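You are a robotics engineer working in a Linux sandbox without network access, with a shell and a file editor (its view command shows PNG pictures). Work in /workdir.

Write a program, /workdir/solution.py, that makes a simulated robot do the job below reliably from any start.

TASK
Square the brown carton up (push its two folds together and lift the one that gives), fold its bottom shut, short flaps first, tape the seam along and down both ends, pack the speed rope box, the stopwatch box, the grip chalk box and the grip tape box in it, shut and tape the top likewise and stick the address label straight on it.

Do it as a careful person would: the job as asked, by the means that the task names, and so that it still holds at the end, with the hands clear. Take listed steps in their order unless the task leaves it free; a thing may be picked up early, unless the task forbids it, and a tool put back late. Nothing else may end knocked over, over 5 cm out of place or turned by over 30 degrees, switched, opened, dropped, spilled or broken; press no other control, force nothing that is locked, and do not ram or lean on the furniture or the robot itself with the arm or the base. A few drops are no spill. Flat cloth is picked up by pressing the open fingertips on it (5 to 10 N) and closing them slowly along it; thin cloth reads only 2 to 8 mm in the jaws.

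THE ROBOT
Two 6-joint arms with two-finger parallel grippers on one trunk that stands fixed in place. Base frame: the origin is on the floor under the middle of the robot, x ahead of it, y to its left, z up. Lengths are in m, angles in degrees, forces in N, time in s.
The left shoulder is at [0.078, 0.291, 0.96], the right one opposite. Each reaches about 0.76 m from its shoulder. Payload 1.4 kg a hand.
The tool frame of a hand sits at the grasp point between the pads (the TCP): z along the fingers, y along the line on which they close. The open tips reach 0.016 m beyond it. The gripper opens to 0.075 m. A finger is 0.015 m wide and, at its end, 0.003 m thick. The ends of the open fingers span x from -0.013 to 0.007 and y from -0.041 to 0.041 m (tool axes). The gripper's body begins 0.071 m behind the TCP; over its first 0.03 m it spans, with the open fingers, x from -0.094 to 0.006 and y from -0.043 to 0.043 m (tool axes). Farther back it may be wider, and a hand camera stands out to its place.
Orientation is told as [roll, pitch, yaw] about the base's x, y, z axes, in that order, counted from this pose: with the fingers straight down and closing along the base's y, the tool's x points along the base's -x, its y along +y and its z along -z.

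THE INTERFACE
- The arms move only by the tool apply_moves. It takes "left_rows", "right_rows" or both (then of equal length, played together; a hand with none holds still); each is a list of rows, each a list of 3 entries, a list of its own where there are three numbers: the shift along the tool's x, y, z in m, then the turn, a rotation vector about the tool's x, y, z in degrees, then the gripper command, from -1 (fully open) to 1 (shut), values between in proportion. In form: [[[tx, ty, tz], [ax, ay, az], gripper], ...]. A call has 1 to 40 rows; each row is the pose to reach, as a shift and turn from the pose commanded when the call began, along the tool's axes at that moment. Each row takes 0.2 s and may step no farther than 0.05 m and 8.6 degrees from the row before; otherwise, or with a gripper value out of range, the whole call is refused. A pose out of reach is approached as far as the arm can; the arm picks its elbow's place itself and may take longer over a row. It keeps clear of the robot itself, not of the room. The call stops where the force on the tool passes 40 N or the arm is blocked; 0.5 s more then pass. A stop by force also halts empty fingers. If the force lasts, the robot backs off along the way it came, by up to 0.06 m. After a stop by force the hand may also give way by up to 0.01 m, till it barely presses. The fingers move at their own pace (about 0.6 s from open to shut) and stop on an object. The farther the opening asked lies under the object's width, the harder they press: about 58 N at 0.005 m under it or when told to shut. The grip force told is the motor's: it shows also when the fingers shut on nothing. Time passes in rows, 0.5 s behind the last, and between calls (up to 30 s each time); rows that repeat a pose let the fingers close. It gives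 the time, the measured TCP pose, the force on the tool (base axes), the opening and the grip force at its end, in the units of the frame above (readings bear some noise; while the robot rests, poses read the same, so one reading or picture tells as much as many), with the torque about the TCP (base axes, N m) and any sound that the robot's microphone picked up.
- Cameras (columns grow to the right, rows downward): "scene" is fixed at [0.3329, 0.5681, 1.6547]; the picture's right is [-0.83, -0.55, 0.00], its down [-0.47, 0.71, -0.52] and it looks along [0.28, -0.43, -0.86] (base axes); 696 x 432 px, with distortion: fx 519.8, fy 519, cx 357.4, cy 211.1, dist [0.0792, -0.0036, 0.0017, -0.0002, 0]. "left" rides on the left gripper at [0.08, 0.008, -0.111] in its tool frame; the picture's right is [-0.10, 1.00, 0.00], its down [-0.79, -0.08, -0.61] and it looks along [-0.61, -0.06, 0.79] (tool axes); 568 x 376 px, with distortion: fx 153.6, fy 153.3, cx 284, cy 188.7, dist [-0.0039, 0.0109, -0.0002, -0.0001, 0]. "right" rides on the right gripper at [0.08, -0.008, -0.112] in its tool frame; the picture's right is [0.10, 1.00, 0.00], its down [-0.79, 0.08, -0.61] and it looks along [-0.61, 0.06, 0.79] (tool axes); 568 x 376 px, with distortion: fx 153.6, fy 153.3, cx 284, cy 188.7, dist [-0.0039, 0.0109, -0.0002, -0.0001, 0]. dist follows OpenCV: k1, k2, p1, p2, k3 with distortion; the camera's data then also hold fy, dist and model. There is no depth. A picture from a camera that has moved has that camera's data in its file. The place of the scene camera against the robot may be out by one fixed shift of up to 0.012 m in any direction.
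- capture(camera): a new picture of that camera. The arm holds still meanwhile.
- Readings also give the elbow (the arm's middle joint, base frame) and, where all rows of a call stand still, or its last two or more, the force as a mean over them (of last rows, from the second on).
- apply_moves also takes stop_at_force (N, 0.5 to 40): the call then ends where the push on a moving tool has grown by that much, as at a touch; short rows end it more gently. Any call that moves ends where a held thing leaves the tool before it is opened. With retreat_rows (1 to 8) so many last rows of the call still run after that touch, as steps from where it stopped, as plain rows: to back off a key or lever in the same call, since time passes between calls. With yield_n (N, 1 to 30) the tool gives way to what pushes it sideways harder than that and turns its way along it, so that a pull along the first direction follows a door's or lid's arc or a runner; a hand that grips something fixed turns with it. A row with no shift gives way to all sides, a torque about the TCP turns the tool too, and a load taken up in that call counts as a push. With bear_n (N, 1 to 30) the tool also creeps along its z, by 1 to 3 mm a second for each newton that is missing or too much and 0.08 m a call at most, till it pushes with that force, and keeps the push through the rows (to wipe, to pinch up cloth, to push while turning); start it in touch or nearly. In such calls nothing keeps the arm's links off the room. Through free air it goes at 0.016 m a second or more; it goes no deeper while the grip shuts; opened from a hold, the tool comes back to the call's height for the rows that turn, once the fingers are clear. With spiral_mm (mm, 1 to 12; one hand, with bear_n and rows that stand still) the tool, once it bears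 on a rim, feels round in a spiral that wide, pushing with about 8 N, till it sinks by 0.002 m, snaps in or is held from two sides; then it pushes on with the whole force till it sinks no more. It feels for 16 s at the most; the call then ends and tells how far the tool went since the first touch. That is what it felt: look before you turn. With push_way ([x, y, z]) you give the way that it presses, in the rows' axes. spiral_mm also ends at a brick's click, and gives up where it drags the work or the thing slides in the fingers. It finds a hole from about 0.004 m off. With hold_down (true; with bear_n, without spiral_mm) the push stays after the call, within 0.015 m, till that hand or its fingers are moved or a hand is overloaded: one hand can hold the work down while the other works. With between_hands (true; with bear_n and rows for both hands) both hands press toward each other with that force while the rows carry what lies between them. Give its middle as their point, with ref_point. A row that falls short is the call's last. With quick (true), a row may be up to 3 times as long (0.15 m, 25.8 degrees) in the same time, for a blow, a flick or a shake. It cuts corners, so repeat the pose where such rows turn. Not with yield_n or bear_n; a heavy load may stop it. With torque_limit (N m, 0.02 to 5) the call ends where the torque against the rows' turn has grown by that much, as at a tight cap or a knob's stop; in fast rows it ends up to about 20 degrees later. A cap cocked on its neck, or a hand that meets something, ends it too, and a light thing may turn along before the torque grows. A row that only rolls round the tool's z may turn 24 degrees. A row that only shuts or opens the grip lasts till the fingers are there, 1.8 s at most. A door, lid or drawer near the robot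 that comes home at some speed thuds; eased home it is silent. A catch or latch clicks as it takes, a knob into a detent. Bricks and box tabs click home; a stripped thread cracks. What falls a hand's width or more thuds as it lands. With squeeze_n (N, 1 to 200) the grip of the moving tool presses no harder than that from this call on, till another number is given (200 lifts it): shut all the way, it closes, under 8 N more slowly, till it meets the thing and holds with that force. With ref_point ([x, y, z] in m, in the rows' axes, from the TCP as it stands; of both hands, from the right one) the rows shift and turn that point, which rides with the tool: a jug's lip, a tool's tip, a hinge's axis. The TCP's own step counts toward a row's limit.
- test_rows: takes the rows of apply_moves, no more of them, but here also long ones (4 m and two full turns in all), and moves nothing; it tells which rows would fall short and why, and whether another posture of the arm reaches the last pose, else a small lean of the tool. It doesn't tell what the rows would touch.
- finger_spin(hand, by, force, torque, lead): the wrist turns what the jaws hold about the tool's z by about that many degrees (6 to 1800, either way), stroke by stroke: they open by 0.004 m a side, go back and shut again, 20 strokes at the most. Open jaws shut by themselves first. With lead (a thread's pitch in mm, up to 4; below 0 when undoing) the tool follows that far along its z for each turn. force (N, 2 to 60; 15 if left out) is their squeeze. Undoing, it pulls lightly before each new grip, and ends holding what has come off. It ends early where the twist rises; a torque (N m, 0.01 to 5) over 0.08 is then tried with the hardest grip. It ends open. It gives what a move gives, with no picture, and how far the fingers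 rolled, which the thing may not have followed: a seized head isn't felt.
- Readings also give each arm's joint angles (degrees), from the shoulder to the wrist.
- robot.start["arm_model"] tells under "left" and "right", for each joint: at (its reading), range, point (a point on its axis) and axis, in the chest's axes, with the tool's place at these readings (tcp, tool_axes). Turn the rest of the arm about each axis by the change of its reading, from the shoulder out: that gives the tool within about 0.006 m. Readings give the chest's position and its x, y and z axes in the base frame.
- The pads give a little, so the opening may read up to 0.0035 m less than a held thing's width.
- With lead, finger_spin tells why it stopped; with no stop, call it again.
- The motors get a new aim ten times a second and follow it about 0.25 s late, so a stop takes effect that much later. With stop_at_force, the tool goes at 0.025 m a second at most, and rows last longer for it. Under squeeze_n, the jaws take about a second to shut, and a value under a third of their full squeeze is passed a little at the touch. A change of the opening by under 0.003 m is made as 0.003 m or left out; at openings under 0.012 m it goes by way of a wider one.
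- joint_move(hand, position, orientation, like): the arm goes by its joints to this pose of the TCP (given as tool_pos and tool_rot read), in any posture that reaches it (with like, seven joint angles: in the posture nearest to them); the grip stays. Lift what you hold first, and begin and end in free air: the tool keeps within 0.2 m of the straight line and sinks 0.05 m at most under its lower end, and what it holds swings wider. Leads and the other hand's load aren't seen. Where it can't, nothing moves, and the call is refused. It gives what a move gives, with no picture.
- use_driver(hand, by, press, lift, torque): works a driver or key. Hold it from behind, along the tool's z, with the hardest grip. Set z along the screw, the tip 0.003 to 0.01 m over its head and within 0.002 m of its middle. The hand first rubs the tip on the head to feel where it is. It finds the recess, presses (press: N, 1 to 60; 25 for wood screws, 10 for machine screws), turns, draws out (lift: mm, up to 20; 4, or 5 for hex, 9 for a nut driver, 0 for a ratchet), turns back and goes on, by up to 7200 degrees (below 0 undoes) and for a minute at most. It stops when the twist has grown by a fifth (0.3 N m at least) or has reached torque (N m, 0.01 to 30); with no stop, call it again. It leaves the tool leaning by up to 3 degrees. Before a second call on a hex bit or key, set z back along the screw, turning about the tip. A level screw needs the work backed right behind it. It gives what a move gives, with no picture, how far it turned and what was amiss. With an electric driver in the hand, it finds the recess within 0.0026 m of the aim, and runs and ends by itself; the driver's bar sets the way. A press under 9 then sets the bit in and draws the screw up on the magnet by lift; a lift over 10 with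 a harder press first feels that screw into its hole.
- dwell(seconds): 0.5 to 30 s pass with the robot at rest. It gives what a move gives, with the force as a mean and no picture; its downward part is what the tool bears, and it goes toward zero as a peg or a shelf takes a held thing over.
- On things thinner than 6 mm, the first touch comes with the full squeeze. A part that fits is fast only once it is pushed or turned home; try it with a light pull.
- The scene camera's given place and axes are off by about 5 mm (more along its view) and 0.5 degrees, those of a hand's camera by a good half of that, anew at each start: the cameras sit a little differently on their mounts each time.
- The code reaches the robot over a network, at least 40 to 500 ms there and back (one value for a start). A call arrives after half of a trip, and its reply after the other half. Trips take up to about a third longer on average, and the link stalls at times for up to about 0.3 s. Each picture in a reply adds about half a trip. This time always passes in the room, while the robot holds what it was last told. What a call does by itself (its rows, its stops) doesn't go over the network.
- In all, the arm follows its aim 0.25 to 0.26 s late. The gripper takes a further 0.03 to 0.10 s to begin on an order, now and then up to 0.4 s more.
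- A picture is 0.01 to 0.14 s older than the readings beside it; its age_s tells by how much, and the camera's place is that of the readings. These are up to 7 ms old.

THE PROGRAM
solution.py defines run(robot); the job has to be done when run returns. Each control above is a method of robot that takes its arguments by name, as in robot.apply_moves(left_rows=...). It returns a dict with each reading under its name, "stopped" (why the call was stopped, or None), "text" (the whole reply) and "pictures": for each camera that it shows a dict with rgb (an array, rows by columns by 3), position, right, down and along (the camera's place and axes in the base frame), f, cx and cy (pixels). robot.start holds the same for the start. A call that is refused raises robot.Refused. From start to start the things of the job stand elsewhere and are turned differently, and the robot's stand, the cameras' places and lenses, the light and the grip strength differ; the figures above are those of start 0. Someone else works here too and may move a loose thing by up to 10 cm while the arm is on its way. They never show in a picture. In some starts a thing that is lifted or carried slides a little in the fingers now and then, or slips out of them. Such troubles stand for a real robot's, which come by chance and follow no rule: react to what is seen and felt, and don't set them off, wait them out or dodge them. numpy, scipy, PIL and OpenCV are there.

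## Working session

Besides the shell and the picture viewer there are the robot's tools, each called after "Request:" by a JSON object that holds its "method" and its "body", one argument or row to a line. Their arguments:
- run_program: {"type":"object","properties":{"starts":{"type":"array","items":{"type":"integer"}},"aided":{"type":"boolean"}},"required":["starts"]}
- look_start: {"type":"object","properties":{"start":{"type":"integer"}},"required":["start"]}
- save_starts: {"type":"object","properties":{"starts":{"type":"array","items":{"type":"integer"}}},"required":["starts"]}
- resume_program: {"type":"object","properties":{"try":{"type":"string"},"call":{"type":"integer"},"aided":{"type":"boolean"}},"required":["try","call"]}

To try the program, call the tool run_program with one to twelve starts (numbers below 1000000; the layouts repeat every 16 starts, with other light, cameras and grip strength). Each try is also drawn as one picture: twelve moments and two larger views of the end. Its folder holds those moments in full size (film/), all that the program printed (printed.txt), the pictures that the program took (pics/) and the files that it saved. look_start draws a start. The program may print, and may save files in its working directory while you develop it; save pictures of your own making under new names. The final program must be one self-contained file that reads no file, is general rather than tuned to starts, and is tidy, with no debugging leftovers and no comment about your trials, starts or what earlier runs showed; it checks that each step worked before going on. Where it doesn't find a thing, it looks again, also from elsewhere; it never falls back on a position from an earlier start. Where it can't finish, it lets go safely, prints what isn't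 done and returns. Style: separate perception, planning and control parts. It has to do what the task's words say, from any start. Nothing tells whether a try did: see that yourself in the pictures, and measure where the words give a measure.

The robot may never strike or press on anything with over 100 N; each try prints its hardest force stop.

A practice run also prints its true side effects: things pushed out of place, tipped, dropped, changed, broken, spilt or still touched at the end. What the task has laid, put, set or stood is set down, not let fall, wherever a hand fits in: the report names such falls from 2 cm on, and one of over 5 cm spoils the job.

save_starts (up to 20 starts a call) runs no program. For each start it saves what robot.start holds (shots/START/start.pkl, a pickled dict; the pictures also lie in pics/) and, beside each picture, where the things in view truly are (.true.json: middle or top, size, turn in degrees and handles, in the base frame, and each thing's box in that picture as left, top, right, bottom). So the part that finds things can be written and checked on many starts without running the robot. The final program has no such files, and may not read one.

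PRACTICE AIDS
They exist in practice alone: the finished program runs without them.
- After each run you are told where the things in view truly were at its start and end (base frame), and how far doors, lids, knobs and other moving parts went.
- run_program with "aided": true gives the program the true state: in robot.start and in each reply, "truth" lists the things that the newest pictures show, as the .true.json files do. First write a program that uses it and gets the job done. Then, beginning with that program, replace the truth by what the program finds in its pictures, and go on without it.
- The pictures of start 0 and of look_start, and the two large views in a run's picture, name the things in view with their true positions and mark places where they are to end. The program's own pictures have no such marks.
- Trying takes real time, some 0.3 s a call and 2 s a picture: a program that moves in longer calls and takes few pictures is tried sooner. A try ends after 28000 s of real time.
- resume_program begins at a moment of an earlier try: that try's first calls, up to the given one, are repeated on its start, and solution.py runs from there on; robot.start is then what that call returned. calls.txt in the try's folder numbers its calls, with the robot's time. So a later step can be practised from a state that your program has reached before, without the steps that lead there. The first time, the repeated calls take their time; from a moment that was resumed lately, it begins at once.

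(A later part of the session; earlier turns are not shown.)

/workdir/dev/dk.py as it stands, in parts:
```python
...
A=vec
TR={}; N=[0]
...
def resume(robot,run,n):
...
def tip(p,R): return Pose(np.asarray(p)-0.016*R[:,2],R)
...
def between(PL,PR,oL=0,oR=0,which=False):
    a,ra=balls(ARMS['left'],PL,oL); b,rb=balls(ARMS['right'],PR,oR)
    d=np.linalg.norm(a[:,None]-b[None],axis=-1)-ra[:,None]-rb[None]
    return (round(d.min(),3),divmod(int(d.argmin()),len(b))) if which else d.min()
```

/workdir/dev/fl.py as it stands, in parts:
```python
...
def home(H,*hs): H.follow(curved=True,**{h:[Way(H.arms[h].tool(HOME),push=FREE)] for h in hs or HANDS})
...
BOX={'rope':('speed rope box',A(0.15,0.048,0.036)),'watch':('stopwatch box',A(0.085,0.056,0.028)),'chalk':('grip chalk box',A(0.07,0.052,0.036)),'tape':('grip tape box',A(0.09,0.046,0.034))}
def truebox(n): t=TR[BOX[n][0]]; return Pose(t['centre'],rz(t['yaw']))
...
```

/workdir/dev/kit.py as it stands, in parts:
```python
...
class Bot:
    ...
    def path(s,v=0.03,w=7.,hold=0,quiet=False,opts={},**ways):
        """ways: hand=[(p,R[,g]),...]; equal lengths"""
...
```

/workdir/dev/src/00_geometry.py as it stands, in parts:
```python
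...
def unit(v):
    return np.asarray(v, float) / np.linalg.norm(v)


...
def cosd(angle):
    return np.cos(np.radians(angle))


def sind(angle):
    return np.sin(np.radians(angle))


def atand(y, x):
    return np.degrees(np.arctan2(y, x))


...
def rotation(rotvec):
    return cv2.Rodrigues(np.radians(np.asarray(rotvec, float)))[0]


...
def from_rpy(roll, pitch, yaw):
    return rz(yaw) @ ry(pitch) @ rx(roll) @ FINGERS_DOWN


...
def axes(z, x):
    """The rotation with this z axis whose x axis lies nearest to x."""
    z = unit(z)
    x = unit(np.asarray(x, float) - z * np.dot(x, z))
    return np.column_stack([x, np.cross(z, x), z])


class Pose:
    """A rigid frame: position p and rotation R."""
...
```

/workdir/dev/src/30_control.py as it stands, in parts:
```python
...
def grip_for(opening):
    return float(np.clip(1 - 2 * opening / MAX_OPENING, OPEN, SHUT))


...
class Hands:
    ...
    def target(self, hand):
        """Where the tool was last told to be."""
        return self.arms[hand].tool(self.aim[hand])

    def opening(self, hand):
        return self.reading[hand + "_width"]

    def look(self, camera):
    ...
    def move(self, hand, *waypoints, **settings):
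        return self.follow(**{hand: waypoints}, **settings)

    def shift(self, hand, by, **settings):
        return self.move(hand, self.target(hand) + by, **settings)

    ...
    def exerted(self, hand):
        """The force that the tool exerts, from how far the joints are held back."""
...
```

View /workdir/v/a.png

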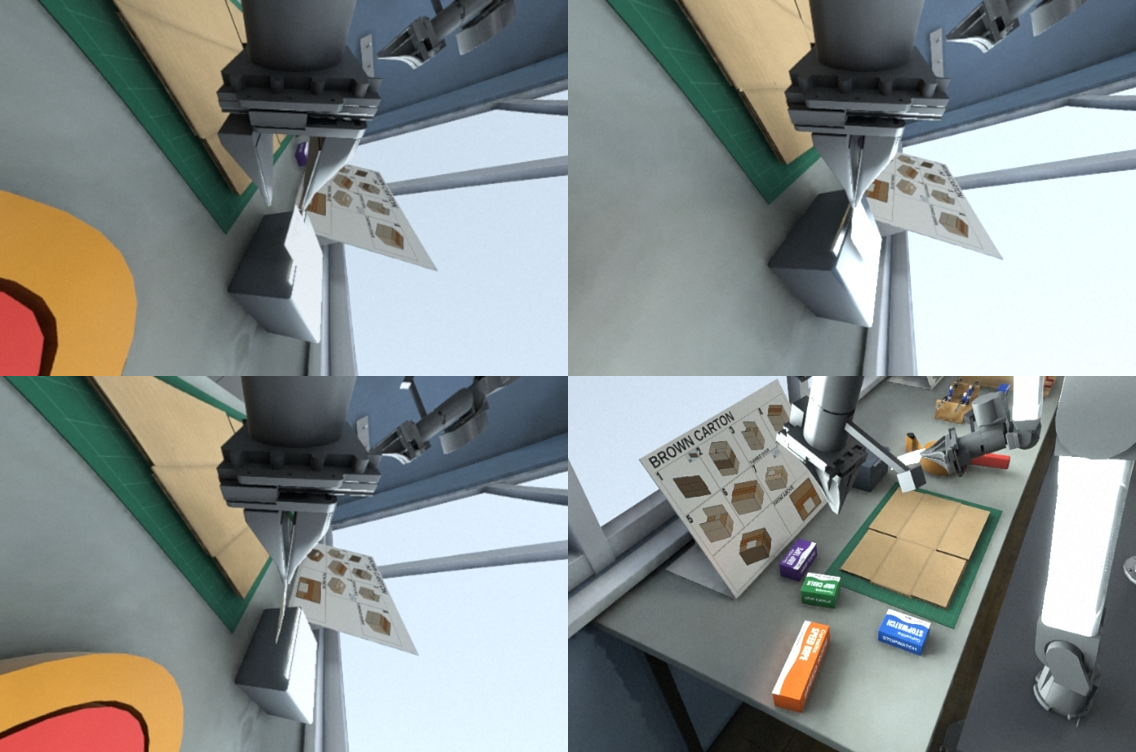

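```bash
cd /workdir
cat > solution.py <<'E'
import sys; sys.path.insert(0,'/workdir/dev')
from fl import *
def run(robot):
    H=resume(robot,'076',38)
    def see(tag): H.look('left'); t=TR['address label']; print(tag,t['centre'],t['yaw'],t['tilt'],t['foot_top_z'],t['n']==N[0],np.round(H.exerted('right'),1),np.round(H.exerted('left'),1),H.opening('right'))
    g=lambda inc,hd=20:tip(A(-0.03,0,0),rz(hd)@axes((cosd(inc),0,-sind(inc)),(0,-1,0)))
    L=Pose((0.43,-0.11,0.735),rz(10)); h='right'
    H.move(h,L@g(35)+0.1*Z,curved=True); PL=tip(L.at(0.02,0,0.0),from_rpy(-35,-25,0))
    H.move('left',Way(PL+A(0,0.05,0.12),SHUT),curved=True); see('over')
    for z in (0.045,0.03,0.018,0.008): H.move(h,L@g(35)+z*Z,speed=0.03,rest=2); see(z)
    print(between(PL,H.target(h)))
    H.move(h,L@g(35)+0.02*Z,speed=0.03,rest=2); see('raised'); H.move(h,L@g(35)+0.008*Z,speed=0.03,rest=2)
    H.move('left',PL+0.02*Z,PL,Way(push=-5*Z),speed=0.05,rest=3); see('pressed')
    H.move(h,Way(grip=grip_for(0.012)),rest=4); see('open')
    for d in (0.01,0.02,0.04): H.move(h,L@g(35)+0.008*Z-d*L.R[:,0],speed=0.03,rest=2); see(('back',d))
    H.shift(h,A(-0.02,-0.03,0.1)); H.move('left',Way(push=FREE),PL+0.08*Z); see('free'); home(H); H.look('scene')
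    h='left'; arm=H.arms[h]
    def see(n,tag): H.look(h); t=TR[BOX[n][0]]; print(tag,t['centre'],t['yaw'],t['tilt'],np.round(H.exerted(h),1),np.round(H.lag(h)*1e3))
    for n,lean,f,way in (('rope',46,4,-0.02),('tape',42,4,-0.02),('chalk',30,4,-0.03)):
        b=truebox(n); d=unit((b.p-arm.base)*A(1,1,0)); R=rotation(lean*np.cross(d,Z))@from_rpy(0,0,atand(d[1],d[0])-90)
        top=b.at(0,0,BOX[n][1][2]/2)+0.005*d
        H.move(h,Way(tip(top+0.06*Z,R),SHUT),curved=True); H.move(h,tip(top+0.002*Z,R),speed=0.05,rest=2); H.move(h,Way(push=-f*Z),rest=2); see(n,'press')
        H.move(h,Way(tip(top+0.002*Z+way*d,R),push=-f*Z-2.5*d),speed=0.03,rest=2); see(n,'drag')
        H.move(h,Way(push=FREE),H.target(h)+0.07*Z)
E
python3 dev/mock.py -v | head -3 | cut -c1-200
```

```text
-0.9 -0.1 -0.3] [-0.5  1.9  6. ] 0.012000000000000002
('back', 0.01) [0.498, -0.261, 0.805] -86.0 30 [0.782, 0.829] False [ 2.3  0.9 -2.2] [-0.5  1.9  6. ] 0.012000000000000002
('back', 0.02) [0.498, -0.261, 0.805] -86.0 30 [0.782, 0.829] False [ 2.1  0.8 -2.1] [-0.5  1.9  6. ] 0.012000000000000002
```

```bash
cd /workdir; python3 dev/mock.py | tail -8 | cut -c1-200
```

```text
           ~~~~~~~~~~~^^^^^^^^^^^^^^^^^^^^^^^^^^^^^^^^^
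  File "/workdir/dev/src/30_control.py", line 148, in follow
    q = self.reach(hand, pose) if way.pose else q_before
        ~~~~~~~~~~^^^^^^^^^^^^
  File "/workdir/dev/src/30_control.py", line 165, in reach
    raise Failed(f"the {hand} hand cannot reach {np.round(pose.p, 3).tolist()}")
sol.Failed: the right hand cannot reach [0.35, -0.129, 0.752]
```

```bash
cd /workdir; sed -i 's/L=Pose((0.43,-0.11,0.735),rz(10))/L=Pose((0.45,-0.08,0.735),rz(10))/; s/for d in (0.01,0.02,0.04): H.move(h,L@g(35)+0.008\*Z/for d in (0.01,0.02,0.03): H.move(h,L@g(35)+0.008*Z/; s/H.shift(h,A(-0.02,-0.03,0.1))/H.shift(h,A(0,-0.03,0.1))/' solution.py; python3 dev/mock.py | tail -3 | cut -c1-200
```

```text
mock ok, calls 88 clock 127.2
```

Request:
{"method": "resume_program", "body": {
  "try": "076_start9",
  "call": 38,
  "aided": true
}}

```text
start 9: the program ran to its end; ended at 136 s after 52 calls; force stops 0; side effects: none; picture: runs/077_start9/film.png
truly, at the start (base frame, m): brown carton middle [0.385, 0.005, 0.724], turned -90.0 degrees; speed rope box middle [0.447, 0.346, 0.738], turned 101.0 degrees; brown carton inside top [0.343, 0.005, 0.8], turned -90.0 degrees; stopwatch box middle [0.315, 0.2, 0.734], turned 3.0 degrees; grip chalk box middle [0.476, 0.181, 0.738], turned 15.0 degrees; grip tape box middle [0.598, 0.126, 0.737], turned -85.0 degrees; address label middle [0.586, -0.26, 0.795], turned -90.0 degrees; red tape gun middle [0.414, -0.426, 0.749], turned 10.0 degrees; brown carton left bottom flap middle [0.303, 0.03, 0.73], turned to 0.0 degrees (shut 90.0, open 0.0); brown carton left wall middle [0.385, 0.03, 0.73], turned to 2.0 degrees (shut 90.0, open 0.0); brown carton front bottom flap middle [0.299, 0.005, 0.724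], turned to 0.0 degrees (shut 90.0, open 0.0); brown carton left top flap middle [0.467, 0.03, 0.73], turned to 0.0 degrees (shut 90.0, open 0.0); brown carton front top flap middle [0.471, 0.005, 0.724], turned to 0.0 degrees (shut 90.0, open 0.0); brown carton right bottom flap middle [0.303, -0.17, 0.726], turned to -0.0 degrees (shut 90.0, open 0.0); game ball middle [0.305, -0.715, 0.733], turned 90.0 degrees; brown carton right wall middle [0.385, -0.17, 0.726], turned to 2.0 degrees (shut 90.0, open 0.0)
truly, at the end (base frame, m): brown carton middle [0.386, 0.005, 0.724], turned -90.0 degrees; speed rope box middle [0.432, 0.347, 0.738], turned 105.0 degrees; brown carton inside top [0.343, 0.005, 0.8], turned -90.0 degrees; stopwatch box middle [0.315, 0.2, 0.734], turned 3.0 degrees; grip chalk box middle [0.478, 0.197, 0.738], turned 16.0 degrees; grip tape box middle [0.58, 0.136, 0.737], turned -84.0 degrees; address label middle [0.45, -0.078, 0.735], turned -75.0 degrees; brown carton left top flap middle [0.468, 0.03, 0.73], turned to 0.0 degrees (shut 90.0, open 0.0); brown carton left wall middle [0.386, 0.03, 0.73], turned to 2.0 degrees (shut 90.0, open 0.0); brown carton front top flap middle [0.472, 0.005, 0.724], turned to 0.1 degrees (shut 90.0, open 0.0); brown carton left bottom flap middle [0.303, 0.03, 0.73], turned to 0.0 degrees (shut 90.0, open 0.0); brown carton front bottom flap middle [0.299, 0.005, 0.724], turned to 0.0 degrees (shut 90.0, open 0.0); carton leaflet middle [0.754, 0.06, 0.853], turned -90.0 degrees; red tape gun middle [0.414, -0.426, 0.749], turned 10.0 degrees; brown carton back wall middle [0.386, -0.145, 0.733], turned to 178.0 degrees (shut 90.0, open 0.0); brown carton back top flap middle [0.472, -0.145,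 0.733], turned to 0.5 degrees (shut 90.0, open 0.0)
truly, parts that move: brown carton left bottom flap turns from 90 (shut) to 0 (open) degrees: 0 at the start, 0 to 0 on the way, 0 at the end; brown carton left wall turns from 90 (shut) to 0 (open) degrees: 2 at the start, 2 to 2 on the way, 2 at the end; brown carton front bottom flap turns from 90 (shut) to 0 (open) degrees: 0 at the start, 0 to 0 on the way, 0 at the end; brown carton left top flap turns from 90 (shut) to 0 (open) degrees: 0 at the start, 0 to 0 on the way, 0 at the end; brown carton front top flap turns from 90 (shut) to 0 (open) degrees: 0 at the start, 0 to 0.1 on the way, 0.1 at the end; brown carton right bottom flap turns from 90 (shut) to 0 (open) degrees: -0 at the start, -0 to -0 on the way, -0 at the end; brown carton right wall turns from 90 (shut) to 0 (open) degrees: 2 at the start, 2 to 2 on the way, 2 at the end; brown carton back wall turns from 90 (shut) to 0 (open) degrees: 178 at the start, 178 to 178 on the way, 178 at the end
over [0.443, -0.083, 0.812] -73.0 41 [0.78, 0.844] True [ 2.1  0.7 -0.9] [-0.4  1.1  1.4] 0.0003
0.045 [0.447, -0.08, 0.764] -74.0 38 [0.734, 0.793] True [ 2.3  0.6 -1.7] [-0.6  1.4  1.5] 0.0003
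0.03 [0.45, -0.078, 0.756] -74.0 29 [0.734, 0.779] True [ 2.   0.6 -1.7] [-0.6  1.4  1.6] 0.0003
0.018 [0.451, -0.077, 0.751] -74.0 18 [0.734, 0.767] True [ 3.   0.8 -2.4] [-0.6  1.4  1.6] 0.0003
0.008 [0.453, -0.075, 0.746] -74.0 10 [0.735, 0.757] True [ 2.1  0.5 -1.8] [-0.6  1.4  1.6] 0.0003
0.01591836483447285
raised [0.45, -0.078, 0.749] -74.0 15 [0.734, 0.764] True [ 0.6  0.2 -0. ] [-0.6  1.4  1.6] 0.0003
pressed [0.453, -0.076, 0.746] -74.0 10 [0.734, 0.758] True [ 2.   0.7 -1.7] [ 0.2 -0.3 -4.5] 0.0003
open [0.452, -0.077, 0.745] -75.0 5 [0.734, 0.755] True [ 2.6  0.8 -2.7] [ 0.3 -0.3 -4.6] 0.0122
('back', 0.01) [0.451, -0.078, 0.742] -75.0 5 [0.734, 0.749] True [-0.2  0.1 -0.4] [ 0.3 -0.3 -4.6] 0.0122
('back', 0.02) [0.45, -0.078, 0.737] -75.0 5 [0.734, 0.739] True [-0.3 -0.  -0.1] [ 0.3 -0.3 -4.6] 0.0122
   !! 61 apply_moves None ["right hand out of reach, approached as far as the arm can: row 2 (row 2: the arm would meet the robot's body; short by 0.004 m and 0.0 degrees)"]
('back', 0.03) [0.45, -0.078, 0.735] -75.0 0 [0.734, 0.736] True [-0.6 -0.2  0.5] [ 0.3 -0.5 -0.9] 0.0122
free [0.45, -0.078, 0.735] -75.0 0 [0.734, 0.736] True [-0.  -0.2  0.5] [ 0.7 -1.5 -1.7] 0.0122
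press [0.447, 0.346, 0.738] 101.0 0 [ 0.3  0.3 -3.8] [3. 1. 3.]
drag [0.432, 0.347, 0.738] 105.0 0 [-1.4  0.  -4.6] [ 4. -0.  3.]
press [0.598, 0.126, 0.737] -85.0 0 [-0.3  0.6 -3.6] [2. 4. 4.]
drag [0.58, 0.136, 0.737] -84.0 0 [-2.   0.8 -4.1] [1. 1. 3.]
press [0.506, 0.184, 0.738] 15.0 0 [-1.2  0.3 -1.4] [3. 1. 4.]
drag [0.478, 0.197, 0.738] 16.0 0 [-2.5  0.4 -3.4] [ 3. -2.  3.]
```

```bash
cd /workdir; ls; ls dev dev/src; wc -l dev/*.py dev/src/*.py
```

```text
dev
pics
runs
shots
solution.py
start0
v
dev:
__pycache__
an1.py
an10.py
an11.py
an12.py
an13.py
an14.py
an15.py
an16.py
an17.py
an18.py
an19.py
an2.py
an20.py
an21.py
an22.py
an23.py
an24.py
an25.py
an26.py
an27.py
an28.py
an29.py
an3.py
an30.py
an31.py
an4.py
an5.py
an6.py
an7.py
an8.py
an9.py
cal
dk.py
e1.py
fl.py
h1.py
hist.py
kin0.py
kit.py
mock.py
p.sh
probeS.pkl
src
t.py

dev/src:
00_geometry.py
10_calibration.py
30_control.py
60_job.py
   27 dev/an1.py
   18 dev/an10.py
   30 dev/an11.py
   19 dev/an12.py
   18 dev/an13.py
   15 dev/an14.py
   35 dev/an15.py
   21 dev/an16.py
   32 dev/an17.py
   19 dev/an18.py
   21 dev/an19.py
   16 dev/an2.py
   31 dev/an20.py
   31 dev/an21.py
   14 dev/an22.py
   12 dev/an23.py
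   14 dev/an24.py
   17 dev/an25.py
   10 dev/an26.py
   15 dev/an27.py
    6 dev/an28.py
   37 dev/an29.py
   68 dev/an3.py
   11 dev/an30.py
   15 dev/an31.py
   37 dev/an4.py
   14 dev/an5.py
   18 dev/an6.py
   20 dev/an7.py
   14 dev/an8.py
   25 dev/an9.py
  125 dev/dk.py
   45 dev/e1.py
  145 dev/fl.py
    6 dev/h1.py
    8 dev/hist.py
   17 dev/kin0.py
  134 dev/kit.py
   31 dev/mock.py
    8 dev/t.py
  252 dev/src/00_geometry.py
   98 dev/src/10_calibration.py
  199 dev/src/30_control.py
   22 dev/src/60_job.py
 1770 total
```

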